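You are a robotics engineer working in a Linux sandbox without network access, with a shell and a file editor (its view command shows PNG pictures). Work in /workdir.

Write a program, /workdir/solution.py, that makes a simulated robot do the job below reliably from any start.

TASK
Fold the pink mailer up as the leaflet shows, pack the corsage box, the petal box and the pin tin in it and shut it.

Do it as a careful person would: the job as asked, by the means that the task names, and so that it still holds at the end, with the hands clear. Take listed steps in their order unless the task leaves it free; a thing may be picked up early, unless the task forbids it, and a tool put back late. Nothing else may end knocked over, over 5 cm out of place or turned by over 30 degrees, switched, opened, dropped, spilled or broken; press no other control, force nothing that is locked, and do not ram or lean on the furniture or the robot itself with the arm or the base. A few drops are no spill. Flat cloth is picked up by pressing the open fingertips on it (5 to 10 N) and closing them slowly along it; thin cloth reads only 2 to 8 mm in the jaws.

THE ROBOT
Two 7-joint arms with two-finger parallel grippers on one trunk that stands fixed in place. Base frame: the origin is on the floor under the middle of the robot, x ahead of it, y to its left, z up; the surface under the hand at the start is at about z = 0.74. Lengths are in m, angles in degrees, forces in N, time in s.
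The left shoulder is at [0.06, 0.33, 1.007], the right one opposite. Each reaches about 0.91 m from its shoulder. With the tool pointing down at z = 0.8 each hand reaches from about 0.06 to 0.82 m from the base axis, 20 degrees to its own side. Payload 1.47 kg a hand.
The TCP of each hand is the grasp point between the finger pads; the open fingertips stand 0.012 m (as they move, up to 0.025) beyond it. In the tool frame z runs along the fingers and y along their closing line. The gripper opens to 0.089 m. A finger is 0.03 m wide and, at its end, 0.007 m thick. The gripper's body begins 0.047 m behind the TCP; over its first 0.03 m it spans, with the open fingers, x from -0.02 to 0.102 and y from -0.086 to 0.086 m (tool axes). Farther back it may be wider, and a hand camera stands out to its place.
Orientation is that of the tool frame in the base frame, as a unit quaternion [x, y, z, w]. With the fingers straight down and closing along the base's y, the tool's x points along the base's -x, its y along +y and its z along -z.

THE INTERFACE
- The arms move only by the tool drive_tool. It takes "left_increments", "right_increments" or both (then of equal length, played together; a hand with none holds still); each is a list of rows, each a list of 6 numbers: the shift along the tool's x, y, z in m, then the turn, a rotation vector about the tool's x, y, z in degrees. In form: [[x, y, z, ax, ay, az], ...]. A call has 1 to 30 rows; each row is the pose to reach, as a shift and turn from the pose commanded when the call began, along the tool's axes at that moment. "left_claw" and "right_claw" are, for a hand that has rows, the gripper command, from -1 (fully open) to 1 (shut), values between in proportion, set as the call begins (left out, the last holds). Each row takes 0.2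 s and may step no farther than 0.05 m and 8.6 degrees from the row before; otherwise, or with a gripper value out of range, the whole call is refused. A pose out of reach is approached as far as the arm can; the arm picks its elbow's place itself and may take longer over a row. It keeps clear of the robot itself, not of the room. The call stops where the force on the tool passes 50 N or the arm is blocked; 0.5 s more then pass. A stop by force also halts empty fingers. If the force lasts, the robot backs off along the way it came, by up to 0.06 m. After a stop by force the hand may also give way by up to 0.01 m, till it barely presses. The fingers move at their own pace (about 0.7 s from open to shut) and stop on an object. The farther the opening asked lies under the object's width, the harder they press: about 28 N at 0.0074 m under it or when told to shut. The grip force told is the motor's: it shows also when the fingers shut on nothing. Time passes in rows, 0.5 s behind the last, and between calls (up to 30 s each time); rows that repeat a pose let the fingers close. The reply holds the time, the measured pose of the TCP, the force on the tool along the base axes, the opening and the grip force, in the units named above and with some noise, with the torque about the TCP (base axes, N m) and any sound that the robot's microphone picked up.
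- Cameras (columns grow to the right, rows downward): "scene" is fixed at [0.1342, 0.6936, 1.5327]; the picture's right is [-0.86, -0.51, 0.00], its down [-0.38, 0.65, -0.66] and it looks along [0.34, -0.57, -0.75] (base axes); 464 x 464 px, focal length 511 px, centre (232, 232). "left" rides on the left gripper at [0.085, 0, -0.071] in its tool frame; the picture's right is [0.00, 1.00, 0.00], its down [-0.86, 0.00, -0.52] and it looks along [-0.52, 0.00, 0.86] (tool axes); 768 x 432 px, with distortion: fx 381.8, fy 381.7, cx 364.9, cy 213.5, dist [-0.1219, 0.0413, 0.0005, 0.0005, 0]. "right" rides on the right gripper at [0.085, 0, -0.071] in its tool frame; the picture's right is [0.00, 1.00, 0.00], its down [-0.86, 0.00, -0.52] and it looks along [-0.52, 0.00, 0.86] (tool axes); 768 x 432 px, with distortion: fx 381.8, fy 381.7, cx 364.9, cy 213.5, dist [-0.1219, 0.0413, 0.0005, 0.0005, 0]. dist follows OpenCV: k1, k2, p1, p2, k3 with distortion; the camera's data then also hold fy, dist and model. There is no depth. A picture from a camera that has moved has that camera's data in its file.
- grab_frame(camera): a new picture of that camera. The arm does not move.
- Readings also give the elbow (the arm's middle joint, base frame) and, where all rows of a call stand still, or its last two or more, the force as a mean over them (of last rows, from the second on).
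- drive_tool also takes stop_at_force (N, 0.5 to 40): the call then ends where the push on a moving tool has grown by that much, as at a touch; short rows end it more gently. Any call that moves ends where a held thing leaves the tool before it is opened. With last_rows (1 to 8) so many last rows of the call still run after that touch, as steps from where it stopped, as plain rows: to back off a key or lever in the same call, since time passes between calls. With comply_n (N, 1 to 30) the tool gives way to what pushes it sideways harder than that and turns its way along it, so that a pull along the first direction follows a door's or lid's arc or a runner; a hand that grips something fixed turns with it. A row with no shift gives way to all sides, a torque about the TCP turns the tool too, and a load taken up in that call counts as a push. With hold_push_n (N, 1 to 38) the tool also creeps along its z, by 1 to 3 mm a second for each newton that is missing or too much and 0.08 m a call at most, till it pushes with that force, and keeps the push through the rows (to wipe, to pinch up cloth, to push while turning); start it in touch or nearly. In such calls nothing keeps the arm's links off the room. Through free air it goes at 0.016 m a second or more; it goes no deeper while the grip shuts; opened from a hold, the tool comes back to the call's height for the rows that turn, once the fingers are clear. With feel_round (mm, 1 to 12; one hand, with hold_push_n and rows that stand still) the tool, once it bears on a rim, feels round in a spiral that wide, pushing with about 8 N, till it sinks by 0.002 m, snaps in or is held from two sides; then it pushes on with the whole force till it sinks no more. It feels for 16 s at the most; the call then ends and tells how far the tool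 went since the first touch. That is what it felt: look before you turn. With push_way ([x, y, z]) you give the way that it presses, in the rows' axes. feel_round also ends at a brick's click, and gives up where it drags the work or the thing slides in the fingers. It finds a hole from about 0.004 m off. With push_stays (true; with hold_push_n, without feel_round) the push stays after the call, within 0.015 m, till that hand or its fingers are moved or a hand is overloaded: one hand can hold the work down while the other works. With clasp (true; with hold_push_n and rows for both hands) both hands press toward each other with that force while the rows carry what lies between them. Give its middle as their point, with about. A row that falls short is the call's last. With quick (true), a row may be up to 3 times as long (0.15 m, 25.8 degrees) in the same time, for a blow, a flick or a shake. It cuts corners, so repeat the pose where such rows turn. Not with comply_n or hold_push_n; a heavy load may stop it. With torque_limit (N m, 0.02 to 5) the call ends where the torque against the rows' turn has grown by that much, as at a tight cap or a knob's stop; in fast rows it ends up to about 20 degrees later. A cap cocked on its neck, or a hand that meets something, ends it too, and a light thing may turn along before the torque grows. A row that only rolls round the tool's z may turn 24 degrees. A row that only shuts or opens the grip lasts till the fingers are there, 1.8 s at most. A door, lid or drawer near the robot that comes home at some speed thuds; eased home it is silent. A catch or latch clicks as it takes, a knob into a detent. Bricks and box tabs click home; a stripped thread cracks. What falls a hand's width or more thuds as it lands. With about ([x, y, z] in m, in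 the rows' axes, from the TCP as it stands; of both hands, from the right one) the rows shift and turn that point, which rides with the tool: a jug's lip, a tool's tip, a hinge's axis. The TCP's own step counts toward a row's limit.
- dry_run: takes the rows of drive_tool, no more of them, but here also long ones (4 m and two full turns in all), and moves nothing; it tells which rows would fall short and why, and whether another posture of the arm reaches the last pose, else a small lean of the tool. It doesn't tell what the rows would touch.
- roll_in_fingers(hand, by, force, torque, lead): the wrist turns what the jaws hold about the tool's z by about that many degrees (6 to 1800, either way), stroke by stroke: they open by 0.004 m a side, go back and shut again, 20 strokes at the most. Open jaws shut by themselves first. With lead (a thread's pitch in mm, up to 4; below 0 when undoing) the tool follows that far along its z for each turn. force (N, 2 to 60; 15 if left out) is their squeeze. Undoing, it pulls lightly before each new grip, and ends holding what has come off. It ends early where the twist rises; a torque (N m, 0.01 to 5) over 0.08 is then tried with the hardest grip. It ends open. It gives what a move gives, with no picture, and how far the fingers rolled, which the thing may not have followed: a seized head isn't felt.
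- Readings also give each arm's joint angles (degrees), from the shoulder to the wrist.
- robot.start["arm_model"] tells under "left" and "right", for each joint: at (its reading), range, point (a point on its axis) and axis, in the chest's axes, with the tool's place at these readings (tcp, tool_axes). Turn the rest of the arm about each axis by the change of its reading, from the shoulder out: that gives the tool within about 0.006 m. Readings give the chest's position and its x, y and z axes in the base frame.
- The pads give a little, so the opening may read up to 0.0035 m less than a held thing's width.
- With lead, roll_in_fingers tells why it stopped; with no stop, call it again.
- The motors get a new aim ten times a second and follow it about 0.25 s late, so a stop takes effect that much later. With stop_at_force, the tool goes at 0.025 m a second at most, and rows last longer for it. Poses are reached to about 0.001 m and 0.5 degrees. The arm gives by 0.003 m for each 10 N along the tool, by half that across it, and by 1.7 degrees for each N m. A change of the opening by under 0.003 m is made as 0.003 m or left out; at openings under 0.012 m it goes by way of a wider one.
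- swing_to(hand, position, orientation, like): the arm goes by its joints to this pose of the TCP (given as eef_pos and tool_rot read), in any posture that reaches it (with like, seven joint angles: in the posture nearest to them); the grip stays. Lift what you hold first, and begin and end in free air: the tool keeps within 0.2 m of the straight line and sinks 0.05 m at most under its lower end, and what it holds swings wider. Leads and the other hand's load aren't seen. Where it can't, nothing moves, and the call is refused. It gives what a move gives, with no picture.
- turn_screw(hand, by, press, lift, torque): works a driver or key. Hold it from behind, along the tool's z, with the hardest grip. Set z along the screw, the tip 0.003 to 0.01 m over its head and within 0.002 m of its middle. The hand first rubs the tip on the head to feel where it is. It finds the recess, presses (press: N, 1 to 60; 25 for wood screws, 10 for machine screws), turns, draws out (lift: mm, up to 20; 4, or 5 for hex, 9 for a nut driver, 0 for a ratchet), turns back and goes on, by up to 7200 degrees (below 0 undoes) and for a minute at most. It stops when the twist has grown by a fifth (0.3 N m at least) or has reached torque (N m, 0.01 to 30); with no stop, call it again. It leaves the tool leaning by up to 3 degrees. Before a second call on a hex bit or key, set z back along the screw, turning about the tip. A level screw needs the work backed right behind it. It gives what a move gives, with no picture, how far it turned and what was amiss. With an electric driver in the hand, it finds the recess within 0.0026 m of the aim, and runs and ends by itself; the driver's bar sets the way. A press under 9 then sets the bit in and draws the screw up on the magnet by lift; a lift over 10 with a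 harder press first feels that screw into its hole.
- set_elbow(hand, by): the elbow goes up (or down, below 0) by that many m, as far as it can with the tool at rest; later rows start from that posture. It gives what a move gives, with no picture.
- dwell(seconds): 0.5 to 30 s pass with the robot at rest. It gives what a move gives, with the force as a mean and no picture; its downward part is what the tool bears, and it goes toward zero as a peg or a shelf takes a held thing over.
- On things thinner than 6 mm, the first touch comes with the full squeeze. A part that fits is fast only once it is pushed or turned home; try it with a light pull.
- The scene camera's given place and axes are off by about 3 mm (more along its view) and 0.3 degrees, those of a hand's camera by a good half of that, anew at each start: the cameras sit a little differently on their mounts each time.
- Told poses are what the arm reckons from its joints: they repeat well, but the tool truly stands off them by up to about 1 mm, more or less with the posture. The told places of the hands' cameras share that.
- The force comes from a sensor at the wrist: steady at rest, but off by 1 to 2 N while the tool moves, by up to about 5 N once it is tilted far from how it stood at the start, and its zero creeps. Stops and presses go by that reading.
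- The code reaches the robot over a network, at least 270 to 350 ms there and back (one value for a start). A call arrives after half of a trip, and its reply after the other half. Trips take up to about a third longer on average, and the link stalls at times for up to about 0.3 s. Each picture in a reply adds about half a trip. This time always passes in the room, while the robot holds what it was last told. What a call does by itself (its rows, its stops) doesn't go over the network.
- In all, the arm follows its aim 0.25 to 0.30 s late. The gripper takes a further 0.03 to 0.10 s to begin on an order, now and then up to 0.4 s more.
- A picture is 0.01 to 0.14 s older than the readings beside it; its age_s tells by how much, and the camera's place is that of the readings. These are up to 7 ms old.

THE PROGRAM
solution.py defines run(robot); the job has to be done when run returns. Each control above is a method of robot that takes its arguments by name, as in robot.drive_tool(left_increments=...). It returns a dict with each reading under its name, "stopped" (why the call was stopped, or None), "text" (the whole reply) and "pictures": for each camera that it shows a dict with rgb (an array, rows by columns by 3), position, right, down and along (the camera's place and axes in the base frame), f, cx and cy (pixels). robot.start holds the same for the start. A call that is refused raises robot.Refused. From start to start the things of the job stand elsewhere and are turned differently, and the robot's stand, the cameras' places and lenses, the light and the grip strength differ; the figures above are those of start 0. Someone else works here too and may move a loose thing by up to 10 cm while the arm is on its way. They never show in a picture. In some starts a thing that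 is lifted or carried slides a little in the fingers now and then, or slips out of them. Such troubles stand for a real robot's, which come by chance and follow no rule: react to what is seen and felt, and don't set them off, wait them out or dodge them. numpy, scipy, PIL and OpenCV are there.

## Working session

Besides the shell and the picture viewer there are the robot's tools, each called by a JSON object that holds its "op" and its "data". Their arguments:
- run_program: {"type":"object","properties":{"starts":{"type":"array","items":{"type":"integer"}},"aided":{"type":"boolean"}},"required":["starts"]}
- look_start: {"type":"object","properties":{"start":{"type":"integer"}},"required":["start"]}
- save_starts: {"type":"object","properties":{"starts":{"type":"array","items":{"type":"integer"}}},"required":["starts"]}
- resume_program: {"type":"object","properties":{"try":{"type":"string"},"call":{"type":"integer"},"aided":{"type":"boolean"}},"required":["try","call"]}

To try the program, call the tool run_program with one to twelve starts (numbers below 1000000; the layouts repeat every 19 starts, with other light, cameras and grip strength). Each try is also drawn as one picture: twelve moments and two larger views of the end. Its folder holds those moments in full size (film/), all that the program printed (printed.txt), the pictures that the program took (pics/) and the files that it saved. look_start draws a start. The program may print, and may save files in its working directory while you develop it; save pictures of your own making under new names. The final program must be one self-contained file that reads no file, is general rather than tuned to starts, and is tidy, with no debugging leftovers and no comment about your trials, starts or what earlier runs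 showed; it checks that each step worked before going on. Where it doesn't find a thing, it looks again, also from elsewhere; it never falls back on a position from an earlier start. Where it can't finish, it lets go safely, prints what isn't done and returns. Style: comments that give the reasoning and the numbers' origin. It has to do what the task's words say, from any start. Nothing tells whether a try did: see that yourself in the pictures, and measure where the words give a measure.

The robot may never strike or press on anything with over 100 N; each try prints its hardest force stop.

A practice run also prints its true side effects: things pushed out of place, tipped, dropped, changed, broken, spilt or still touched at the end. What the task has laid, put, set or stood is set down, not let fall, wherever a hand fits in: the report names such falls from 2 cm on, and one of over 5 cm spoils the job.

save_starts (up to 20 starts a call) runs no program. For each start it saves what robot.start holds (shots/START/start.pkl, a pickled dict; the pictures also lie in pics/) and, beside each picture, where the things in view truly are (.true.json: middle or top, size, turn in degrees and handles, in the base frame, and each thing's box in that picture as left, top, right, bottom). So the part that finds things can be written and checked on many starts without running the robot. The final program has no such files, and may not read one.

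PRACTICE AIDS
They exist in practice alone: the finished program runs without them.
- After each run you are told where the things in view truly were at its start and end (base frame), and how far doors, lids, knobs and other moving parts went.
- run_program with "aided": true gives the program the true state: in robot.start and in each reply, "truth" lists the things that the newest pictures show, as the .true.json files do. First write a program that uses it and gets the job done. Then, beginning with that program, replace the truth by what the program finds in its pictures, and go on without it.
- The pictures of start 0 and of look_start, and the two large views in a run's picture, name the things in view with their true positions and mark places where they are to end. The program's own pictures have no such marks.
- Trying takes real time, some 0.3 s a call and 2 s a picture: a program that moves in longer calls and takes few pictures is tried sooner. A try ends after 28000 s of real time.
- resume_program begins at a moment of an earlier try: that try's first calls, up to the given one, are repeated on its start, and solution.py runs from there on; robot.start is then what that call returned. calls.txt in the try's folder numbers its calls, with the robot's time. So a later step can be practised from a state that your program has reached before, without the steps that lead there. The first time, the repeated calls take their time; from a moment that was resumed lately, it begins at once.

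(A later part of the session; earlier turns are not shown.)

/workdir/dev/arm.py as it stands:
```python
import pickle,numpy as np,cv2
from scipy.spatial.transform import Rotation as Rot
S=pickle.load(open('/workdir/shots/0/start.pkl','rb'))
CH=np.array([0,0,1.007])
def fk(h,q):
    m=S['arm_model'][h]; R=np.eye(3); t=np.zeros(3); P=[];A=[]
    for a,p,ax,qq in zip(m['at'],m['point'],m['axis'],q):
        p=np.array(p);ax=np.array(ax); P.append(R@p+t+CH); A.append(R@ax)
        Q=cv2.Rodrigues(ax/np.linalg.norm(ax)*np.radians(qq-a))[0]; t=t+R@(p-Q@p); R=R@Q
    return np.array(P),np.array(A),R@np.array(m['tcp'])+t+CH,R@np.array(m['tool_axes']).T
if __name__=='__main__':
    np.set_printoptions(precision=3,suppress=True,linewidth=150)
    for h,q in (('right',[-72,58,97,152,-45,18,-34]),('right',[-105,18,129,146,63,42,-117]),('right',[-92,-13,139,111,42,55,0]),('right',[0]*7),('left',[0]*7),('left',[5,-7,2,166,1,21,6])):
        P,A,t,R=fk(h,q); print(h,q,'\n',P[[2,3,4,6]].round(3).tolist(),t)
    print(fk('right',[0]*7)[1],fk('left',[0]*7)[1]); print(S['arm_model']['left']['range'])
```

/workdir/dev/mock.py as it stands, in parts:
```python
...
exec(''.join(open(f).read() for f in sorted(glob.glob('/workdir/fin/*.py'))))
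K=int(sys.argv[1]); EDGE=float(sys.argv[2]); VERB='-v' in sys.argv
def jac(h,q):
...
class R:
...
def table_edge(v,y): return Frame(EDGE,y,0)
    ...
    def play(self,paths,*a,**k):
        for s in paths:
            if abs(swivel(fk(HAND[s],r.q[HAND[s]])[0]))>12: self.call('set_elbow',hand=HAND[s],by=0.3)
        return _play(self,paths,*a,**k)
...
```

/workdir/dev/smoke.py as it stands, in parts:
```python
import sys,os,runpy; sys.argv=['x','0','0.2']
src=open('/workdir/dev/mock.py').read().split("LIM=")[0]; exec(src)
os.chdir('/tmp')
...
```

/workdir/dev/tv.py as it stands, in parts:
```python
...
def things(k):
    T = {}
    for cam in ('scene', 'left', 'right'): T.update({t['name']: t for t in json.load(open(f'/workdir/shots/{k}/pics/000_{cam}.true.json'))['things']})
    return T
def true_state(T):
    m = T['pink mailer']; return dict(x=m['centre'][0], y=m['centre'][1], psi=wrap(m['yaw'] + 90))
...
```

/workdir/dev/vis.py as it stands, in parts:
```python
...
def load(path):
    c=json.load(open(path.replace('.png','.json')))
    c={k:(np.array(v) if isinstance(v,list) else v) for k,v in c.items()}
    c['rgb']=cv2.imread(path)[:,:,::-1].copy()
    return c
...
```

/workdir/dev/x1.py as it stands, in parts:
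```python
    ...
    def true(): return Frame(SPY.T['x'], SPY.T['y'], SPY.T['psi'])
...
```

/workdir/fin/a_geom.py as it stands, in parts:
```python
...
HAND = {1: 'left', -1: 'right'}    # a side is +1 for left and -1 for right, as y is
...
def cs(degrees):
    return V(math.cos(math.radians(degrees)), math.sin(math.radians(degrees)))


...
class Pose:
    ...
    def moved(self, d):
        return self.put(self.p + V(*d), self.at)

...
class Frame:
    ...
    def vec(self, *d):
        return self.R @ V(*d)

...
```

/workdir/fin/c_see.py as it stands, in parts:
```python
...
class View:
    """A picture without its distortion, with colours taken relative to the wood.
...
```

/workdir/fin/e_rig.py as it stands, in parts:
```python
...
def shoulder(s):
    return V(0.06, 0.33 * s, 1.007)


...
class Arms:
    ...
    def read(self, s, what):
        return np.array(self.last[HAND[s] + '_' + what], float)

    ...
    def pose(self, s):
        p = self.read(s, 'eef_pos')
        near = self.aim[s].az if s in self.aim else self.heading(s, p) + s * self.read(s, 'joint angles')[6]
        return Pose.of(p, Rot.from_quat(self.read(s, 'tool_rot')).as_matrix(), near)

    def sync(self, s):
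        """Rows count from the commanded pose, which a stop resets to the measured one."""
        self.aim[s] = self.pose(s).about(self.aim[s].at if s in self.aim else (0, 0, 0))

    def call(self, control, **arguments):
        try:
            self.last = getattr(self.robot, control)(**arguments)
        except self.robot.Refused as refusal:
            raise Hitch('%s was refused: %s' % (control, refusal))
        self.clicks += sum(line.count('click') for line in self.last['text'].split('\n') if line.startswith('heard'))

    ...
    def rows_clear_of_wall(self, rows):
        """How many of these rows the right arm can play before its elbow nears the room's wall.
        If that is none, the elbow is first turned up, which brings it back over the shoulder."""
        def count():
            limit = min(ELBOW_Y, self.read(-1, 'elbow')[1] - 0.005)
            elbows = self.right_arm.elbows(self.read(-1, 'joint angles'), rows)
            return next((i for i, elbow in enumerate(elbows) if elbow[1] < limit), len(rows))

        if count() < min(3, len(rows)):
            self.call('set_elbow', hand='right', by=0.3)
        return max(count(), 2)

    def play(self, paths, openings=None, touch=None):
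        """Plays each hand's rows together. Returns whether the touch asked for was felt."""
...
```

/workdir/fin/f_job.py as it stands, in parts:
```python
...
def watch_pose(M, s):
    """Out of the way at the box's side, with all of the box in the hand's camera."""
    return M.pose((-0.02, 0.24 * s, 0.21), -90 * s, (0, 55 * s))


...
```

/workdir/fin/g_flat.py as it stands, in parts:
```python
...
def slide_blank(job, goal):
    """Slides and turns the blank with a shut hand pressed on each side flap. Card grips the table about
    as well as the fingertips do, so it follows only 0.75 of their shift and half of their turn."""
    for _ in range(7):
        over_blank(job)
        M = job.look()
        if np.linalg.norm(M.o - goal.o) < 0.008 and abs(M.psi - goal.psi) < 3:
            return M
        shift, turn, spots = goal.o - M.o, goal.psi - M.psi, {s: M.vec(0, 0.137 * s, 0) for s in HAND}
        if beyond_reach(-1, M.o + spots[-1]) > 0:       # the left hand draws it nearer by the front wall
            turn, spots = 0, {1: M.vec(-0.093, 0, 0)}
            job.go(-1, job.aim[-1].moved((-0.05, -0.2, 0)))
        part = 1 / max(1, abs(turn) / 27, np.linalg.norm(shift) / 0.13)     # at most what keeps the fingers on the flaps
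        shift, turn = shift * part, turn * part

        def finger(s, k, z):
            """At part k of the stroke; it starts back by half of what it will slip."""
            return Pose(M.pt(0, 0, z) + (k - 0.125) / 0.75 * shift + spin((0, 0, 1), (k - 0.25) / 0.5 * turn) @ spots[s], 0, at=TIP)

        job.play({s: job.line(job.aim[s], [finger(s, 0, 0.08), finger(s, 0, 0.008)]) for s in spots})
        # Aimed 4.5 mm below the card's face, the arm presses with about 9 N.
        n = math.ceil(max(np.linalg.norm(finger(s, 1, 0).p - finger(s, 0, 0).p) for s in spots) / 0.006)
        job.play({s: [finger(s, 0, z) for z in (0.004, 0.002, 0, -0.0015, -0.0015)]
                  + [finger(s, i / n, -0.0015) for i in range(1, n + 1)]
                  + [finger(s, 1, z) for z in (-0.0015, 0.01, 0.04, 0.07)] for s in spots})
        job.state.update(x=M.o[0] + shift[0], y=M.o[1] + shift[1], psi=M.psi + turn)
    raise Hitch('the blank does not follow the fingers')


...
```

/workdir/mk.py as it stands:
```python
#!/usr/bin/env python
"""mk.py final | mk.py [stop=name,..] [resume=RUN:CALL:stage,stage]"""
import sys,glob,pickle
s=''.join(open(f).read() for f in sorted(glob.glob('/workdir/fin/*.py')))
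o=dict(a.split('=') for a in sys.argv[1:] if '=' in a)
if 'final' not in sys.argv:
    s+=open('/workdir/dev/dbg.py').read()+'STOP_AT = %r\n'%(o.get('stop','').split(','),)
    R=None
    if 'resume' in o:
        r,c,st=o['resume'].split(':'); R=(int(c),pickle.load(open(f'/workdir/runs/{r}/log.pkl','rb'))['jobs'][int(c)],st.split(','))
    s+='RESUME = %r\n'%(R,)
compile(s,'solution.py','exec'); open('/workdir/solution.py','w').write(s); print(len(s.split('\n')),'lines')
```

```bash
cd /workdir && cat > dev/t9.py <<'E'
exec(open('/workdir/dev/tv.py').read())
E=[]
for k in range(19):
    s=pickle.load(open(f'shots/{k}/start.pkl','rb')); vs=[View(s['pictures'][c],np.zeros(6)) for c in s['pictures']]
    e=table_edge(vs,0.1); E.append(round(float(e.o[0]),3) if e else None); print(k,E[-1],{a:round(float(b),2) for a,b in true_state(things(k)).items()},end='; ')
json.dump(E,open('dev/edges.json','w'))
E
python dev/t9.py; python - <<'E'
p='/workdir/dev/mock.py'; s=open(p).read()
s=s.replace("EDGE=float(sys.argv[2]);","EDGE=json.load(open('/workdir/dev/edges.json'))[K] or 0.21;")
open(p,'w').write(s)
p='/workdir/fin/f_job.py'; s=open(p).read()
s=s.replace('''    """Out of the way at the box's side, with all of the box in the hand's camera."""
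    return M.pose((-0.02, 0.24 * s, 0.21), -90 * s, (0, 55 * s))''','''    """Out of the way at the box's side, with all of the box in the hand's camera, and not too near the shoulder."""
    P = M.pose((-0.02, 0.24 * s, 0.21), -90 * s, (0, 55 * s))
    return P.moved((max(0, 0.41 - P.p[0]), 0, 0))''')
open(p,'w').write(s)
p='/workdir/fin/e_rig.py'; s=open(p).read()
s=s.replace("""            self.call('set_elbow', hand='right', by=0.3)
""","""            self.call('set_elbow', hand='right', by=0.3)
            if self.last['stopped'] or 'out of reach' in self.last['text']:
                self.sync(-1)
""")
open(p,'w').write(s)
E
echo; for k in $(seq 0 18); do echo $k $(python dev/mock.py $k | sed -n 2,3p); done
```

```text
0 0.21 {'x': 0.42, 'y': 0.2, 'psi': 11.0}; 1 0.2 {'x': 0.34, 'y': 0.18, 'psi': -33.0}; 2 0.204 {'x': 0.37, 'y': 0.11, 'psi': -20.0}; 3 0.262 {'x': 0.48, 'y': 0.04, 'psi': -47.0}; 4 0.353 {'x': 0.58, 'y': 0.28, 'psi': 50.0}; 5 0.258 {'x': 0.47, 'y': 0.15, 'psi': 28.0}; 6 0.264 {'x': 0.49, 'y': 0.28, 'psi': 21.0}; 7 0.202 {'x': 0.37, 'y': 0.18, 'psi': 0.0}; 8 0.214 {'x': 0.44, 'y': 0.26, 'psi': -13.0}; 9 0.306 {'x': 0.53, 'y': 0.24, 'psi': 33.0}; 10 0.251 {'x': 0.43, 'y': 0.19, 'psi': 32.0}; 11 0.26 {'x': 0.45, 'y': 0.1, 'psi': 31.0}; 12 0.214 {'x': 0.39, 'y': 0.13, 'psi': 29.0}; 13 0.211 {'x': 0.4, 'y': 0.24, 'psi': 56.0}; 14 0.307 {'x': 0.52, 'y': 0.23, 'psi': 12.0}; 15 0.252 {'x': 0.44, 'y': 0.24, 'psi': -7.0}; 16 0.202 {'x': 0.45, 'y': 0.14, 'psi': -22.0}; 17 0.256 {'x': 0.39, 'y': -0.01, 'psi': -34.0}; 18 0.213 {'x': 0.41, 'y': 0.14, 'psi': 20.0}; 
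0 calibrate 7 68 l.j4=167 lift_front 11 111 r.sw=53 r.j4=164 r.j6=1
1 calibrate 10 93 l.j4=172 lift_front 11 112 r.sw=54 r.j4=165
2 calibrate 7 77 l.j4=174 lift_front 11 112 r.sw=53 r.j4=165
3 calibrate 11 138 l.j4=162 l.j7=166 lift_front 11 108 r.sw=53 r.odd=168 r.j6=-3 r.dq=21
4 calibrating the cameras: the blank does not follow the fingers; looking again calibrating the cameras: the blank does not follow the fingers; looking again
5 calibrate 7 83 lift_front 11 109 r.sw=53 r.j4=160 r.j6=-4 r.dq=20
6 calibrate 11 112 l.j4=171 l.j7=171 lift_front 12 108 r.sw=53
7 calibrate 6 51 l.j4=169 lift_front 11 112 r.sw=53 r.j4=165
8 calibrate 7 78 l.j4=165 l.j7=170 lift_front 13 111 l.j4=160 r.sw=48
9 calibrate 14 142 l.j4=167 l.j7=166 lift_front 11 108 r.sw=53 r.odd=169 r.j6=-6 r.err=1 r.dq=25
10 calibrate 10 98 l.j4=168 lift_front 11 109 r.sw=53 r.j4=161 r.j6=-3
11 calibrate 10 103 lift_front 11 108 r.sw=52 r.odd=168 r.j6=-3 r.dq=21
12 calibrate 7 74 l.j4=170 lift_front 11 111 r.sw=53 r.j4=165 r.j6=-0
13 calibrate 13 154 l.j4=190 lift_front 11 110 r.sw=53
14 calibrate 7 72 l.j7=168 lift_front 12 108 r.sw=51 r.dq=21
15 calibrate 6 61 l.j4=162 l.j7=167 lift_front 11 109 r.odd=168 r.dq=25
16 calibrate 7 89 l.j4=177 lift_front 11 112 r.sw=52 r.j4=164
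17 calibrate 11 125 l.j4=161 l.j7=166 r.j4=161 lift_front 11 108 r.sw=53 r.j4=161 r.j6=-4
18 calibrate 7 75 l.j4=165 lift_front 11 111 r.sw=52 r.j4=164 r.j6=1
```

```bash
cd /workdir && python - <<'E'
p='fin/g_flat.py'; s=open(p).read()
s=s.replace('''        shift, turn, spots = goal.o - M.o, goal.psi - M.psi, {s: M.vec(0, 0.137 * s, 0) for s in HAND}
''','''        shift, turn = goal.o - M.o, goal.psi - M.psi
        spots = {s: M.vec(*0.137 * cs(90 * s + np.clip(turn, -28, 28)), 0) for s in HAND}
        if abs(turn) > 15:                              # turned first, where the left arm has room
            shift[0] = max(shift[0], 0.39 - M.o[0])
''')
s=s.replace('''        job.play({s: [finger(s, 0, z) for z in (0.004, 0.002, 0, -0.0015, -0.0015)]
                  + [finger(s, i / n, -0.0015) for i in range(1, n + 1)]
                  + [finger(s, 1, z) for z in (-0.0015, 0.01, 0.04, 0.07)] for s in spots})
        job.state.update(x=M.o[0] + shift[0], y=M.o[1] + shift[1], psi=M.psi + turn)
''','''        job.play({s: [finger(s, 0, z) for z in (0.004, 0.002, 0, -0.0015, -0.0015)]
                  + [finger(s, i / n, -0.0015) for i in range(1, n + 1)]
                  + [finger(s, 1, z) for z in (-0.0015, 0.01, 0.04, 0.07)] for s in spots})
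        job.state.update(x=M.o[0] + shift[0], y=M.o[1] + shift[1], psi=M.psi + turn)
''')
open(p,'w').write(s)
E
for k in 1 2 3 4 9 13 16 17; do echo $k $(python dev/mock.py $k | sed -n 2p); done; python mk.py
```

```text
1 calibrate 10 110 l.j4=174
2 calibrate 10 105 l.j4=170
3 calibrate 11 130 l.j4=171 l.j7=165
4 calibrate 14 163 l.j7=166
9 calibrate 10 109 l.j7=166
13 calibrate 14 141 l.j4=173
16 calibrate 10 106 l.j4=174
17 calibrate 10 120 l.j4=168
1704 lines
```

{"op": "run_program", "data": {"starts": [0,8], "aided": true}}

```text
start 0: the program ran to its end; ended at 855 s after 383 calls; force stops 0; side effects: none; picture: runs/046_start0/film.png
truly, at the start (base frame, m): pink mailer middle [0.419, 0.2, 0.741], turned -79.0 degrees; corsage box middle [0.517, -0.177, 0.756], turned -90.0 degrees; pink mailer inside top [0.423, 0.201, 0.743], turned -79.0 degrees; petal box middle [0.432, -0.177, 0.755], turned -90.0 degrees; pin tin middle [0.347, -0.177, 0.754], turned -90.0 degrees; order board middle [0.432, -0.177, 0.743], turned -90.0 degrees; pink mailer front wall middle [0.328, 0.183, 0.741], turned to 0.0 degrees (shut 90.0, open 0.0); pink mailer back wall middle [0.511, 0.217, 0.741], turned to -0.0 degrees (shut 90.0, open 0.0); pink mailer left outer wall middle [0.394, 0.333, 0.741], turned to 0.0 degrees (shut 90.0, open 0.0); pink mailer left front ear middle [0.306, 0.309, 0.741], turned to -0.0 degrees (shut 90.0, open 0.0); pink mailer right outer wall middle [0.444, 0.067, 0.741], turned to 0.0 degrees (shut 90.0, open 0.0); pink mailer left back ear middle [0.486, 0.342, 0.741], turned to 0.0 degrees (shut 90.0, open 0.0); pink mailer left wall top middle [0.388, 0.367, 0.741], turned to 0.0 degrees (shut 90.0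, open 0.0); pink mailer right front ear middle [0.352, 0.058, 0.741], turned to -0.0 degrees (shut 90.0, open 0.0); pink mailer right back ear middle [0.533, 0.092, 0.741], turned to 0.0 degrees (shut 90.0, open 0.0); pink mailer right wall top middle [0.45, 0.033, 0.741], turned to 0.0 degrees (shut 90.0, open 0.0)
truly, at the end (base frame, m): pink mailer middle [0.437, 0.235, 0.741], turned -83.0 degrees; pink mailer left wall top middle [0.425, 0.334, 0.805], turned to 89.7 degrees (shut 90.0, open 0.0); pink mailer right wall top middle [0.45, 0.135, 0.805], turned to 87.9 degrees (shut 90.0, open 0.0); pink mailer left lid wing middle [0.423, 0.324, 0.793], turned to 95.0 degrees (shut 90.0, open 0.0); pink mailer right lid wing middle [0.445, 0.148, 0.793], turned to 103.1 degrees (shut 90.0, open 0.0); pink mailer left outer wall middle [0.425, 0.337, 0.773], turned to 89.6 degrees (shut 90.0, open 0.0); order board middle [0.432, -0.177, 0.743], turned -90.0 degrees; pink mailer right outer wall middle [0.45, 0.132, 0.773], turned to 89.6 degrees (shut 90.0, open 0.0); pink mailer lid middle [0.439, 0.235, 0.816], turned to 78.5 degrees (shut 90.0, open 0.0); pink mailer tuck flap middle [0.38, 0.227, 0.799], turned to 98.7 degrees (shut 90.0, open 0.0); pink mailer back wall middle [0.498, 0.242, 0.773], turned to 90.7 degrees (shut 90.0, open 0.0); pink mailer front wall middle [0.376, 0.227, 0.773], turned to 89.4 degrees (shut 90.0, open 0.0)
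truly, parts that move: pink mailer front wall turns from 90 (shut) to 0 (open) degrees: 0 at the start, 0 to 160.1 on the way, 89.4 at the end; pink mailer back wall turns from 90 (shut) to 0 (open) degrees: -0 at the start, -0.2 to 163.4 on the way, 90.7 at the end; pink mailer left outer wall turns from 90 (shut) to 0 (open) degrees: 0 at the start, 0 to 90.4 on the way, 89.6 at the end; pink mailer left front ear turns from 90 (shut) to 0 (open) degrees: -0 at the start, -74.3 to 163.4 on the way, 89.5 at the end; pink mailer right outer wall turns from 90 (shut) to 0 (open) degrees: 0 at the start, -0.8 to 90.4 on the way, 89.6 at the end; pink mailer left back ear turns from 90 (shut) to 0 (open) degrees: 0 at the start, -78.8 to 159.8 on the way, 89.6 at the end; pink mailer left wall top turns from 90 (shut) to 0 (open) degrees: 0 at the start, 0 to 99.2 on the way, 89.7 at the end; pink mailer right front ear turns from 90 (shut) to 0 (open) degrees: -0 at the start, -74.3 to 165.2 on the way, 89.5 at the end
0.87 n=299 err 0.1 -1.0 -0.7
fit #136 q=0.92 n=161 err 1.9 0.1 -0.9 RFE 74/86 RBE 81/82
== raise_side(-1,) #136 t=270
fit #145 q=0.90 n=172 err 1.7 0.3 -0.9 RFE 74/86 RBE 81/90 RO 44/90
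== raise_side(1,) #145 t=293
fit #150 q=0.84 n=304 err 0.2 -0.1 -0.0 RFE 74/86
fit #162 q=0.81 n=164 err 2.3 -1.2 1.5 LBE 84/90 LO 44/90 RFE 74/86
== square_back(1,) #162 t=328
fit #169 q=0.84 n=148 err 1.3 -0.8 1.0 LO 43/90 RFE 74/86 RO 44/41
== roll_side(1,) #169 t=343
  #181 roll_side: heard: click, click
fit #185 q=0.79 n=128 err -1.6 -0.9 0.4 RFE 74/86 RO 44/41
== roll_side(-1,) #185 t=382
fit #190 q=0.84 n=312 err 1.0 0.7 -0.1 RFE 74/86
  #205 roll_side: heard: click, click
fit #209 q=0.88 n=145 err 1.5 -0.3 -0.5 RO 93/90
== pack('corsage box',) #213 t=442
fit #222 q=0.92 n=147 err -1.7 -1.0 -0.1
fit #229 q=0.84 n=293 err -0.4 -0.9 -0.0
  things [('pet', [-18.0, -381.0], [-19.0, -377.0, 15.0]), ('pin', [-104.0, -379.0], [-104.0, -375.0, 14.0]), ('cor', [7.0, -47.0], [-2.0, -48.0, 13.0])]
== pack('petal box',) #229 t=475
fit #238 q=0.93 n=147 err -1.5 -1.0 -0.0
fit #245 q=0.86 n=301 err -0.7 -0.8 -0.0
  things [('pin', [-103.0, -379.0], [-104.0, -375.0, 14.0]), ('cor', [7.0, -47.0], [-2.0, -48.0, 13.0]), ('pet', [-1.0, 52.0], [-1.0, 51.0, 12.0])]
== pack('pin tin',) #245 t=511
fit #254 q=0.94 n=149 err -1.6 -0.9 -0.0
fit #261 q=0.89 n=333 err -1.1 -0.5 0.2 LFE 86/90
  things [('cor', [7.0, -46.0], [-2.0, -48.0, 13.0]), ('pet', [-1.0, 51.0], [-2.0, 52.0, 12.0]), ('pin', [-7.0, 7.0], [-9.0, 5.0, 11.0])]
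== fold_lid_parts #261 t=546
fit #265 q=0.91 n=297 err -1.6 -0.7 0.2 LFE 84/90
fit #299 q=0.92 n=327 err -1.4 0.0 0.5 flap 43/81 LFE 84/90 LW 84/85 RW 123/104
== fold_lid_parts #299 t=622
fit #303 q=0.92 n=321 err -1.4 -0.2 0.5 flap 42/81 LFE 84/90 RW 124/104
fit #333 q=0.86 n=361 err -1.2 -0.6 0.3 flap 122/85 LFE 84/90 LW 94/95 RW 123/104
== shut_lid #333 t=691
  #344 shut_lid: right hand out of reach, approached as far as the arm can: row 1
  #346 shut_lid: right hand out of reach, approached as far as the arm can: row 1
fit #349 q=0.77 n=283 err -0.8 0.4 -0.0 lid 76/77 LFE 83/90 RW 123/103
== shut_lid #349 t=745
fit #359 q=0.87 n=293 err -1.4 -0.5 0.4 lid 79/92 flap 99/88 LFE 83/90 RW 123/103
== shut_lid #359 t=778
fit #369 q=0.86 n=299 err -0.8 -0.5 0.6 lid 80/92 flap 98/88 LFE 83/90 RW 123/103
== shut_lid #369 t=812
fit #379 q=0.92 n=297 err -0.7 -0.7 0.5 lid 85/92 flap 94/88 LFE 83/90 RW 123/103
Stopped: shutting the lid did not work. Not done: shutting the mailer.

start 8: the program ran to its end; ended at 135 s after 92 calls; force stops 0; side effects: none; picture: runs/046_start8/film.png
truly, at the start (base frame, m): pink mailer middle [0.438, 0.255, 0.741], turned -103.0 degrees; corsage box middle [0.511, 0.004, 0.756], turned 34.0 degrees; pink mailer inside top [0.442, 0.254, 0.743], turned -103.0 degrees; petal box middle [0.559, -0.066, 0.755], turned 34.0 degrees; pin tin middle [0.607, -0.136, 0.754], turned 34.0 degrees; order board middle [0.559, -0.066, 0.743], turned 34.0 degrees; pink mailer front wall middle [0.347, 0.276, 0.741], turned to 0.0 degrees (shut 90.0, open 0.0); pink mailer left outer wall middle [0.468, 0.387, 0.741], turned to 0.0 degrees (shut 90.0, open 0.0); pink mailer left front ear middle [0.377, 0.4, 0.741], turned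 to -0.0 degrees (shut 90.0, open 0.0); pink mailer right inner wall middle [0.392, 0.056, 0.741], turned to 0.0 degrees (shut 90.0, open 0.0); pink mailer left wall top middle [0.476, 0.421, 0.741], turned to 0.0 degrees (shut 90.0, open 0.0); pink mailer back wall middle [0.529, 0.234, 0.741], turned to -0.0 degrees (shut 90.0, open 0.0); pink mailer right wall top middle [0.4, 0.089, 0.741], turned to 0.0 degrees (shut 90.0, open 0.0); pink mailer left back ear middle [0.556, 0.359, 0.741], turned to 0.0 degrees (shut 90.0, open 0.0); pink mailer right back ear middle [0.499, 0.11, 0.741], turned to 0.0 degrees (shut 90.0, open 0.0); pink mailer left inner wall middle [0.483, 0.454, 0.741], turned to 0.0 degrees (shut 90.0, open 0.0)
truly, at the end (base frame, m): pink mailer middle [0.345, 0.318, 0.741], turned -91.0 degrees; corsage box middle [0.511, 0.004, 0.756], turned 34.0 degrees; pink mailer inside top [0.349, 0.318, 0.743], turned -91.0 degrees; petal box middle [0.559, -0.066, 0.755], turned 34.0 degrees; pin tin middle [0.607, -0.136, 0.754], turned 34.0 degrees; pink mailer left inner wall middle [0.349, 0.522, 0.742], turned to -0.0 degrees (shut 90.0, open 0.0); pink mailer right inner wall middle [0.342, 0.114, 0.742], turned to -0.0 degrees (shut 90.0, open 0.0); pink mailer left wall top middle [0.348, 0.488, 0.742], turned to 0.4 degrees (shut 90.0, open 0.0); pink mailer right wall top middle [0.343, 0.148, 0.742], turned to 0.5 degrees (shut 90.0, open 0.0); pink mailer left back ear middle [0.439, 0.444, 0.742], turned to 0.0 degrees (shut 90.0, open 0.0); pink mailer left outer wall middle [0.348, 0.453, 0.742], turned to 0.0 degrees (shut 90.0, open 0.0); pink mailer right back ear middle [0.435, 0.189, 0.742], turned to 0.0 degrees (shut 90.0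, open 0.0); pink mailer right outer wall middle [0.343, 0.183, 0.741], turned to -0.0 degrees (shut 90.0, open 0.0); order board middle [0.559, -0.066, 0.743], turned 34.0 degrees; pink mailer right lid wing middle [0.529, 0.2, 0.742], turned to 0.0 degrees (shut 90.0, open 0.0); pink mailer left lid wing middle [0.533, 0.431, 0.742], turned to 0.0 degrees (shut 90.0, open 0.0)
truly, parts that move: pink mailer front wall turns from 90 (shut) to 0 (open) degrees: 0 at the start, 0 to 0 on the way, 0 at the end; pink mailer left outer wall turns from 90 (shut) to 0 (open) degrees: 0 at the start, 0 to 0 on the way, 0 at the end; pink mailer left front ear turns from 90 (shut) to 0 (open) degrees: -0 at the start, -0 to -0 on the way, 0 at the end; pink mailer right inner wall turns from 90 (shut) to 0 (open) degrees: 0 at the start, 0 to 0 on the way, -0 at the end; pink mailer left wall top turns from 90 (shut) to 0 (open) degrees: 0 at the start, 0 to 0.4 on the way, 0.4 at the end; pink mailer back wall turns from 90 (shut) to 0 (open) degrees: -0 at the start, -0 to -0 on the way, 0 at the end; pink mailer right wall top turns from 90 (shut) to 0 (open) degrees: 0 at the start, 0 to 0.5 on the way, 0.5 at the end; pink mailer left back ear turns from 90 (shut) to 0 (open) degrees: 0 at the start, 0 to 0 on the way, 0 at the end
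  #49 lift_front: the right forearm leant on something, up to 14 N
  #49 lift_front: stopped in row 1 (right hand): the arm was blocked (forearm on something outside); the commanded pose is now t
lifting the front wall: stopped in row 1 (right hand): the arm was blocked (forearm on something outside); the commanded pose is now the measured one; looking again
  #50 clear: the right forearm leant on something, up to 10 N
  #51 clear: the right forearm leant on something, up to 8 N
  #52 clear: right hand out of reach, approached as far as the arm can: row 1
  #52 clear: the right forearm leant on something, up to 7 N
fit #61 q=0.93 n=643 err 0.4 -1.5 0.6
== lift_front #61 t=92
  #62 lift_front: the right forearm leant on something, up to 14 N
  #62 lift_front: stopped in row 1 (right hand): the arm was blocked (forearm on something outside); the commanded pose is now t
lifting the front wall: stopped in row 1 (right hand): the arm was blocked (forearm on something outside); the commanded pose is now the measured one; looking again
  #66 clear: right hand out of reach, approached as far as the arm can: row 1
fit #74 q=0.94 n=641 err 0.5 -1.5 0.5
== lift_front #74 t=108
  #75 lift_front: the right forearm leant on something, up to 34 N
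  #75 lift_front: hardest press of base, trunk or arm so far: 33 N
lifting the front wall: stopped in row 1 (right hand): the arm was blocked; the commanded pose is now the measured one; looking again
  #76 clear: hardest press of base, trunk or arm so far: 33 N
  #77 clear: hardest press of base, trunk or arm so far: 33 N
  #78 clear: right hand out of reach, approached as far as the arm can: row 1
  #78 clear: hardest press of base, trunk or arm so far: 33 N
  #79 clear: hardest press of base, trunk or arm so far: 33 N
  #80 clear: hardest press of base, trunk or arm so far: 33 N
  #84 relocate: hardest press of base, trunk or arm so far: 33 N
fit #86 q=0.90 n=625 err 0.6 -1.9 0.5
Stopped: lifting the front wall did not work. Not done: folding the mailer, packing, shutting the mailer.
  #87 clear: hardest press of base, trunk or arm so far: 33 N
  #88 clear: hardest press of base, trunk or arm so far: 33 N
  #89 clear: hardest press of base, trunk or arm so far: 33 N
  #90 clear: hardest press of base, trunk or arm so far: 33 N
  #91 clear: right hand out of reach, approached as far as the arm can: row 1
  #91 clear: hardest press of base, trunk or arm so far: 33 N
  #92 clear: hardest press of base, trunk or arm so far: 33 N
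```

```bash
cd /workdir; head -32 runs/046_start0/printed.txt | cut -c1-170; sed -n '/^#33[3-9] /,/^#36[0-1] /p' runs/046_start0/trace.txt | sed 's/, /,/g;s/ | front.* lid=/ | lid=/;s/L[FBOTI]E\?=[-0-9]* //g;s/R[FBOTI]E\?=[-0-9]* //g' | cut -c1-250
```

```text
== survey #0 t=0
fit #8 q=0.79 n=297 err -1.6 0.7 -0.4
== calibrate #8 t=13
fit #11 q=0.83 n=298 err -1.6 0.4 -0.4
fit #17 q=0.72 n=269 err -1.4 0.5 -0.4
  mounts [ 0.6  0.9  2.2 -0.   0.2 -0.2] [ 0.7 -1.7 -1.8 -0.   0.1 -0.1] edge [0.2093 0.2   ] 0.4 err [-0.0008, -0.0006, -0.1177]
== lift_front #25 t=40
fit #38 q=0.90 n=511 err -2.1 0.2 0.0 front 47/48
== crease_front(np.float64(0.0215),) #38 t=76
  #48 crease_front: right hand out of reach, approached as far as the arm can: row 1
fit #51 q=0.85 n=544 err -1.3 -0.4 0.7 front 91/90
== fold_back(np.float64(0.073),) #51 t=104
fit #54 q=0.81 n=476 err -1.2 -0.0 0.6
fit #84 q=0.91 n=318 err -0.9 0.1 -0.2 back 87/86 lid -8/-8
fit #87 q=0.92 n=322 err -0.8 0.1 -0.2
== fold_ears(1,) #94 t=182
fit #97 q=0.95 n=367 err -0.4 0.2 0.4
fit #114 q=0.77 n=146 err -1.5 0.4 -0.1 LFE 81/86 LBE 83/84
== fold_ears(-1,) #114 t=223
fit #119 q=0.87 n=299 err 0.1 -1.0 -0.7
fit #136 q=0.92 n=161 err 1.9 0.1 -0.9 RFE 74/86 RBE 81/82
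== raise_side(-1,) #136 t=270
fit #145 q=0.90 n=172 err 1.7 0.3 -0.9 RFE 74/86 RBE 81/90 RO 44/90
== raise_side(1,) #145 t=293
fit #150 q=0.84 n=304 err 0.2 -0.1 -0.0 RFE 74/86
fit #162 q=0.81 n=164 err 2.3 -1.2 1.5 LBE 84/90 LO 44/90 RFE 74/86
== square_back(1,) #162 t=328
fit #169 q=0.84 n=148 err 1.3 -0.8 1.0 LO 43/90 RFE 74/86 RO 44/41
== roll_side(1,) #169 t=343
  #181 roll_side: heard: click, click
fit #185 q=0.79 n=128 err -1.6 -0.9 0.4 RFE 74/86 RO 44/41
== roll_side(-1,) #185 t=382
#334 t=699 shut_lid:1542 | l [-19,215,211] F[0,1,2] w70.4 | r [-39,-115,96] F[0,0,0] w0.0 | lid=-12 RW=104 flap=85 | q [-104,16,65,122,30,87,-135] [-15,41,59,125,93,23,-64] ey-341
#335 t=702 shut_lid:1543 | l [-19,215,211] F[-1,0,2] w70.4 | r [-39,-114,83] F[0,0,1] w0.0 | lid=-12 RW=104 flap=85 | q [-104,16,65,122,30,87,-135] [-14,43,58,124,94,23,-66] ey-339
#336 t=704 shut_lid:1544 | l [-19,215,211] F[-1,0,2] w70.4 | r [-39,-114,83] F[-2,-3,13] w0.0 | lid=-12 RW=104 flap=85 | q [-104,16,65,122,30,87,-135] [-14,43,58,124,94,23,-67] ey-340
#337 t=708 shut_lid:1546 | l [127,49,160] F[-1,0,2] w0.0 | r [-39,-114,83] F[-2,-1,12] w0.0 | lid=-12 RW=104 flap=85 | q [-50,35,44,101,25,74,-16] [-14,43,58,124,94,23,-67] ey-340
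#338 t=715 shut_lid:1548 | l [-4,9,149] F[1,0,3] w0.0 | r [-38,-113,83] F[-2,-1,12] w0.0 | lid=51 RW=103 flap=85 | q [-60,-12,55,142,53,63,-36] [-14,43,58,124,94,23,-67] ey-340
#339 t=721 shut_lid:1551 | l [-1,8,148] F[0,0,3] w0.0 | r [-103,-48,158] F[0,0,0] w0.0 | lid=50 RW=103 flap=85 | q [-60,-12,55,142,53,63,-36] [14,27,54,140,21,-34,-64] ey-251
#340 t=725 shut_lid:1552 | l [-1,8,148] F[0,0,2] w0.0 | r [-63,-48,114] F[-2,0,1] w0.0 | lid=50 RW=103 flap=114 | q [-60,-12,55,142,53,63,-36] [14,38,50,134,16,-36,-69] ey-242
#341 t=728 shut_lid:1554 | l [-16,5,129] F[2,0,3] w0.0 | r [-71,-46,101] F[-3,0,0] w0.0 | lid=64 RW=103 flap=110 | q [-58,-17,56,146,55,58,-36] [15,41,49,134,15,-38,-69] ey-236
#342 t=731 shut_lid:1555 | l [-15,5,129] F[0,0,2] w0.0 | r [-116,-142,152] F[0,0,0] w0.0 | lid=65 RW=103 flap=104 | q [-58,-17,56,146,55,58,-36] [-18,22,70,158,2,-37,-54] ey-321
#343 t=736 shut_lid:1556 | l [-23,4,86] F[-1,0,5] w0.0 | r [-114,-141,152] F[0,0,0] w0.0 | lid=92 RW=103 flap=88 | q [-58,-11,62,150,54,45,-34] [-18,22,70,158,2,-37,-54] ey-321
#344 t=738 shut_lid:1557 | l [-23,4,86] F[0,0,4] w0.0 | r [-114,-141,152] F[0,0,0] w0.0 | lid=91 RW=103 flap=88 | q [-58,-11,62,150,54,45,-34] [-13,18,63,157,-5,-37,-46] ey-309 SET_ELBOW
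   >> right hand out of reach,approached as far as the arm can: row 1
#345 t=739 shut_lid:1557 | l [-24,5,135] F[0,0,1] w0.0 | r [-82,-180,174] F[0,1,0] w0.0 | lid=77 RW=103 flap=100 | q [-53,-23,54,148,54,59,-32] [-49,32,82,153,-36,-15,-34] ey-419
#346 t=741 shut_lid:1557 | l [-24,5,135] F[0,0,1] w0.0 | r [-81,-181,175] F[0,0,0] w0.0 | lid=77 RW=103 flap=100 | q [-53,-23,54,148,54,59,-32] [8,12,16,142,-76,-38,15] ey-300 SET_ELBOW
   >> right hand out of reach,approached as far as the arm can: row 1
#347 t=745 shut_lid:1557 | l [3,237,209] F[-1,1,2] w0.0 | r [-31,-241,210] F[0,0,0] w0.0 | lid=77 RW=103 flap=100 | q [-62,10,18,117,35,94,-142] [4,24,10,114,-113,-56,52] ey-310
#350 t=751 shut_lid:1546 | l [-19,6,142] F[0,0,1] w0.0 | r [-31,-241,210] F[0,0,0] w0.0 | lid=77 RW=103 flap=100 | q [-45,-20,45,148,52,56,-28] [4,24,10,114,-113,-56,52] ey-310
#351 t=756 shut_lid:1548 | l [-4,9,149] F[0,0,1] w0.0 | r [-31,-241,210] F[-1,0,0] w0.0 | lid=77 RW=103 flap=100 | q [-46,-13,41,145,54,60,-34] [4,24,10,114,-113,-56,52] ey-310
#352 t=759 shut_lid:1551 | l [-4,9,149] F[0,0,1] w0.0 | r [-107,-45,159] F[0,0,0] w0.0 | lid=77 RW=103 flap=100 | q [-46,-13,41,145,54,60,-34] [34,18,22,141,-16,-31,-28] ey-236
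#353 t=764 shut_lid:1552 | l [-5,8,149] F[0,0,1] w0.0 | r [-68,-46,115] F[-1,0,1] w0.0 | lid=77 RW=103 flap=100 | q [-46,-13,41,145,54,60,-34] [33,30,19,134,-19,-34,-31] ey-214
#354 t=766 shut_lid:1554 | l [-21,6,130] F[0,0,1] w0.0 | r [-74,-46,101] F[0,0,1] w0.0 | lid=83 RW=103 flap=96 | q [-44,-16,44,149,54,54,-32] [35,32,18,134,-17,-37,-32] ey-205
#355 t=768 shut_lid:1555 | l [-21,6,130] F[0,0,1] w0.0 | r [-114,-146,151] F[0,0,0] w0.0 | lid=81 RW=103 flap=97 | q [-44,-16,44,149,54,54,-32] [20,11,20,154,-36,-39,-20] ey-277
#356 t=774 shut_lid:1556 | l [-31,5,86] F[-1,0,5] w0.0 | r [-114,-146,151] F[0,0,0] w0.0 | lid=92 RW=103 flap=88 | q [-45,-11,50,152,54,42,-31] [20,11,20,154,-36,-39,-20] ey-277
#357 t=778 shut_lid:1557 | l [1,237,210] F[-1,0,2] w0.0 | r [-24,-240,209] F[0,0,0] w0.0 | lid=92 RW=103 flap=88 | q [-53,8,7,119,38,93,-142] [4,29,11,105,-119,-59,56] ey-308
#360 t=785 shut_lid:1546 | l [-21,4,135] F[0,0,1] w0.0 | r [-24,-240,209] F[0,0,0] w0.0 | lid=78 RW=103 flap=99 | q [-33,-17,36,149,47,50,-24] [4,29,11,105,-119,-59,56] ey-308
```

View /workdir/runs/046_start0/film.png

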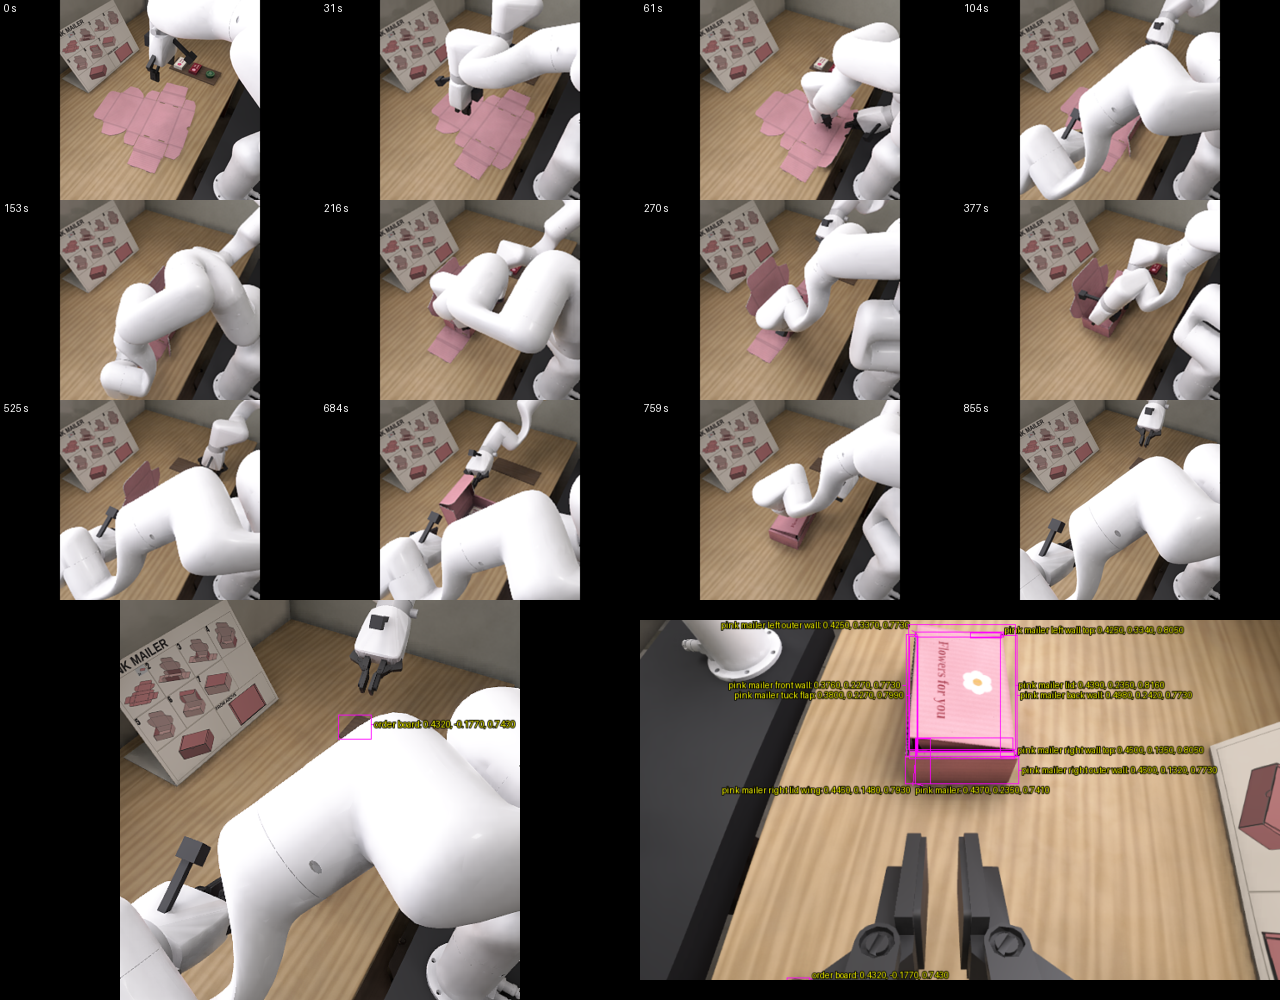

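```bash
cd /workdir && tail -32 runs/040_start0/printed.txt | cut -c1-210; ls runs/040_start0; python - <<'E'
import json
T=json.load(open('/workdir/shots/0/pics/000_scene.true.json'))['things']
for t in T[:3]: print(t)
print([t for t in T if 'flap' in t['name'] or t['name'].endswith('lid')])
E
```

```text
   q ([-70, 55, 96, 114, -36, 72, -48], [0.19, 0.53, 1.18]) ([-135, -57, 143, 83, 104, 98, -125], [0.27, -0.16, 1.13])
rolled     t=464.4 | l p=[ 77.8 -38.1 189.1] e=[1.2 1.9 0.3] F=[-0.9  3.   0.4] w=3.2 | r p=[ 32.1 -83.  128.6] e=[ 1.2 -2.   0.4] F=[ 0.8 -2.   0.2] w=52.4 | BW=89.5 LLW=7.7 lid=-9.2 RLW=103.5 TF=3.0
down       t=466.7 | l p=[ 77.7 -39.3 189.3] e=[1.1 0.7 0.5] F=[-0.5  3.2  0.5] w=2.8 | r p=[ 36.5 -59.5 127.2] e=[-0.5 -0.5 -0.4] F=[ 0.3 -1.7  0.3] w=35.7 | BW=89.6 LLW=7.7 lid=-6.5 RLW=137.2 TF=0.6
flat       t=469.9 | l p=[ 77.9 -39.5 189.3] e=[1.4 0.5 0.5] F=[0.1 1.2 0.6] w=2.8 | r p=[ 64.4 -58.3 124.5] e=[ 0.1  0.7 -0.3] F=[-0.6 -0.1  0.1] w=8.0 | BW=89.6 LLW=7.7 lid=-7.0 RLW=172.0 TF=1.0
t120       t=478.1 | l p=[ 40.  -10.1 178.9] e=[ 1.4 -0.1  4.3] F=[1.8 0.2 6.7] w=0.0 | r p=[ 62.9 -57.6 124.3] e=[-1.4  1.4 -0.5] F=[-2.3  1.7  0.4] w=8.0 | BW=89.6 LLW=7.7 lid=-5.7 RLW=172.0 TF=111.9
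t140       t=479.7 | l p=[ 43.7 -11.  166.4] e=[ 0.4 -1.   3.3] F=[-0.5 -1.4  6.1] w=0.0 | r p=[ 64.5 -58.5 124.3] e=[ 0.2  0.5 -0.5] F=[-0.1  1.8  0.4] w=8.0 | BW=89.6 LLW=7.7 lid=-5.5 RLW=172.0 TF=132.9
t150       t=481.0 | l p=[ 47.3 -10.8 161. ] e=[ 0.2 -0.8  3.2] F=[-1.1 -1.1  5.8] w=0.0 | r p=[ 64.6 -58.7 124.3] e=[ 0.3  0.3 -0.5] F=[0.7 0.6 0.4] w=8.0 | BW=89.6 LLW=7.7 lid=-5.9 RLW=172.0 TF=142.7
t158       t=482.3 | l p=[ 50.3 -10.7 156.3] e=[-0.6 -0.7  2.2] F=[-1.5 -0.3  5.3] w=0.0 | r p=[ 64.5 -58.7 124.3] e=[ 0.1  0.3 -0.4] F=[1.  0.4 0.2] w=8.0 | BW=89.6 LLW=7.6 lid=-6.1 RLW=172.0 TF=151.8
rest       t=485.3 | BW=89.6 LLW=7.6 lid=-6.7 RLW=172.0 TF=81.2
   q ([-70, 96, 88, 74, -21, 99, -90], [0.21, 0.58, 0.97]) ([-118, -42, 144, 106, 118, 77, -129], [0.19, -0.14, 1.2])
rolled     t=495.1 | l p=[ 32.6  80.3 140.7] e=[ 0.3 -0.7  0.5] F=[-0.8  3.6  1.5] w=52.4 | r p=[ 65.4 -60.3 124.5] e=[ 1.1 -1.3 -0.2] F=[-0.8 -1.9  0.3] w=8.0 | BW=89.7 LLW=105.6 lid=-6.5 RLW=172.0 TF=81.2
down       t=497.4 | l p=[ 38.2  57.6 139.7] e=[ 0.  -1.4  0.1] F=[-1.7  2.5  2.3] w=34.7 | r p=[ 64.7 -59.  124.4] e=[ 0.4  0.  -0.4] F=[ 0.4 -1.4  0.1] w=8.0 | BW=89.8 LLW=140.3 lid=-6.7 RLW=172.0 TF=81.2
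flat       t=501.4 | l p=[ 52.9  58.3 137.8] e=[ 0.2 -0.7 -0.2] F=[-1.2 -0.3  3.1] w=18.9 | r p=[ 64.2 -57.9 124.5] e=[-0.1  1.1 -0.3] F=[-0.9  1.8  0.2] w=8.0 | BW=89.8 LLW=156.8 lid=-6.8 RLW=172.0 TF=81.2
free       t=507.4 | BW=89.8 LLW=156.7 lid=-6.6 RLW=103.5 TF=81.2
press      t=516.2 | r p=[-36.3 -89.9  74.6] e=[-0.2  1.7  6.3] F=[-2.5 -0.9 10.4] w=0.0 | BW=89.8 LLW=156.6 lid=-6.8 RLW=103.5 TF=81.2
free       t=522.3 | BW=89.8 LLW=93.8 lid=-7.8 RLW=103.5 TF=81.1
   q ([-70, 58, 75, 103, -5, 72, 5], [0.19, 0.55, 1.15]) ([-109, -29, 146, 127, 118, 63, -55], [0.15, -0.17, 1.24])
A112       t=529.4 | l p=[ 45.   23.3 155.3] e=[ 0.6 -0.4 -0.7] F=[-0.2  0.6  1.7] w=0.0 | r p=[-35.9 -89.9  74.5] e=[0.2 1.7 6.2] F=[-2.4 -1.1 10.5] w=0.0 | BW=91.2 LLW=93.8 lid=18.5 RLW=103.4 TF=81.1
A128       t=531.5 | l p=[ 18.5   8.7 145.5] e=[-0.3 -0.7 -0.8] F=[ 0.1 -0.   2.2] w=0.0 | r p=[-35.8 -90.   74.5] e=[0.3 1.6 6.2] F=[-2.4 -1.1 10.5] w=0.0 | BW=91.2 LLW=93.7 lid=35.2 RLW=103.4 TF=81.0
A144       t=533.7 | l p=[ -3.2  -5.5 128.8] e=[ 0.1 -0.5 -0.3] F=[1.2 0.6 2.5] w=0.0 | r p=[-35.8 -90.   74.4] e=[0.3 1.6 6.1] F=[-2.1 -0.9 10.5] w=0.0 | BW=91.2 LLW=93.7 lid=51.1 RLW=103.3 TF=80.9
   q ([-102, 43, 98, 144, -9, 45, 8], [0.07, 0.53, 1.23]) ([-54, -28, 118, 123, 138, 18, -144], [0.0, -0.17, 1.25])
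   T ([0.438, 0.239, 0.741], -87.0, 0) BW=91 FW=90 LIW=86 LLW=94 LOW=90 LWT=93 lid=50 RIW=95 RLW=103 RWT=85 TF=81
guide      t=544.5 | l p=[ -3.   -5.4 128.5] e=[ 0.3 -0.4 -0.5] F=[0.  0.1 1.6] w=0.0 | r p=[-57.3 -27.6 100.4] e=[-1.6  0.4  0.6] F=[-1.3  0.3  1.2] w=0.0 | BW=91.2 LLW=93.7 lid=50.4 RLW=103.2 TF=110.7
([0.439, 0.239, 0.741], 3.0, 0)
A158       t=547.0 | l p=[-17.8  -5.5 107.8] e=[ 0.3 -0.5 -0.3] F=[1.5 0.7 3.1] w=0.0 | r p=[-62.4 -28.   87.3] e=[-1.8 -0.   0.2] F=[-1.8  0.2 -0.3] w=0.0 | BW=91.2 LLW=93.7 lid=64.6 RLW=103.2 TF=105.7
A170       t=551.9 | l p=[-25.6  -5.4  86.6] e=[ 0.4 -0.4 -0.3] F=[ 0.3 -0.8  2.4] w=0.0 | BW=91.2 LLW=93.6 lid=77.3 RLW=103.2 TF=99.8
A176       t=553.6 | l p=[-27.5  -5.7  75.9] e=[ 0.5 -0.7 -0. ] F=[0.3 0.2 3.3] w=0.0 | BW=91.2 LLW=93.6 lid=83.5 RLW=103.2 TF=95.5
A180       t=555.1 | l p=[-28.3  -5.3  69. ] e=[ 0.2 -0.3  0.4] F=[0.4 0.2 4. ] w=0.0 | BW=91.2 LLW=93.6 lid=87.6 RLW=103.2 TF=92.0
A183       t=556.5 | l p=[-28.   -5.5  64.7] e=[ 0.6 -0.5  0.2] F=[-0.3 -0.2  3.7] w=0.0 | BW=91.1 LLW=93.6 lid=90.7 RLW=103.2 TF=88.9
A186       t=557.8 | l p=[-27.7  -5.3  63.5] e=[ 0.8 -0.3  3. ] F=[-2.1  1.1 10. ] w=0.0 | BW=91.0 LLW=93.6 lid=91.2 RLW=103.2 TF=88.4
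up         t=559.8 | BW=91.1 LLW=93.6 lid=89.9 RLW=103.2 TF=89.7
   T ([0.436, 0.24, 0.741], -85.0, 0) BW=91 FW=89 LIW=86 LLW=94 LOW=90 LWT=93 lid=90 RIW=95 RLW=103 ROW=90 RWT=85 TF=90
calls.txt
film
film.png
pics
printed.txt
solution.py
{'name': 'pink mailer', 'centre': [0.419, 0.2, 0.741], 'size': [0.206, 0.123, 0.003], 'yaw': -79.0, 'tilt': 0, 'foot_top_z': [0.74, 0.743], 'box': [184, 233, 283, 336]}
{'name': 'corsage box', 'centre': [0.517, -0.177, 0.756], 'size': [0.08, 0.05, 0.02], 'yaw': -90.0, 'tilt': 0, 'foot_top_z': [0.746, 0.766], 'box': [264, 132, 295, 163]}
{'name': 'pink mailer inside', 'top': [0.423, 0.201, 0.743], 'size': [0.162, 0.096], 'yaw': -79.0}
[]
```

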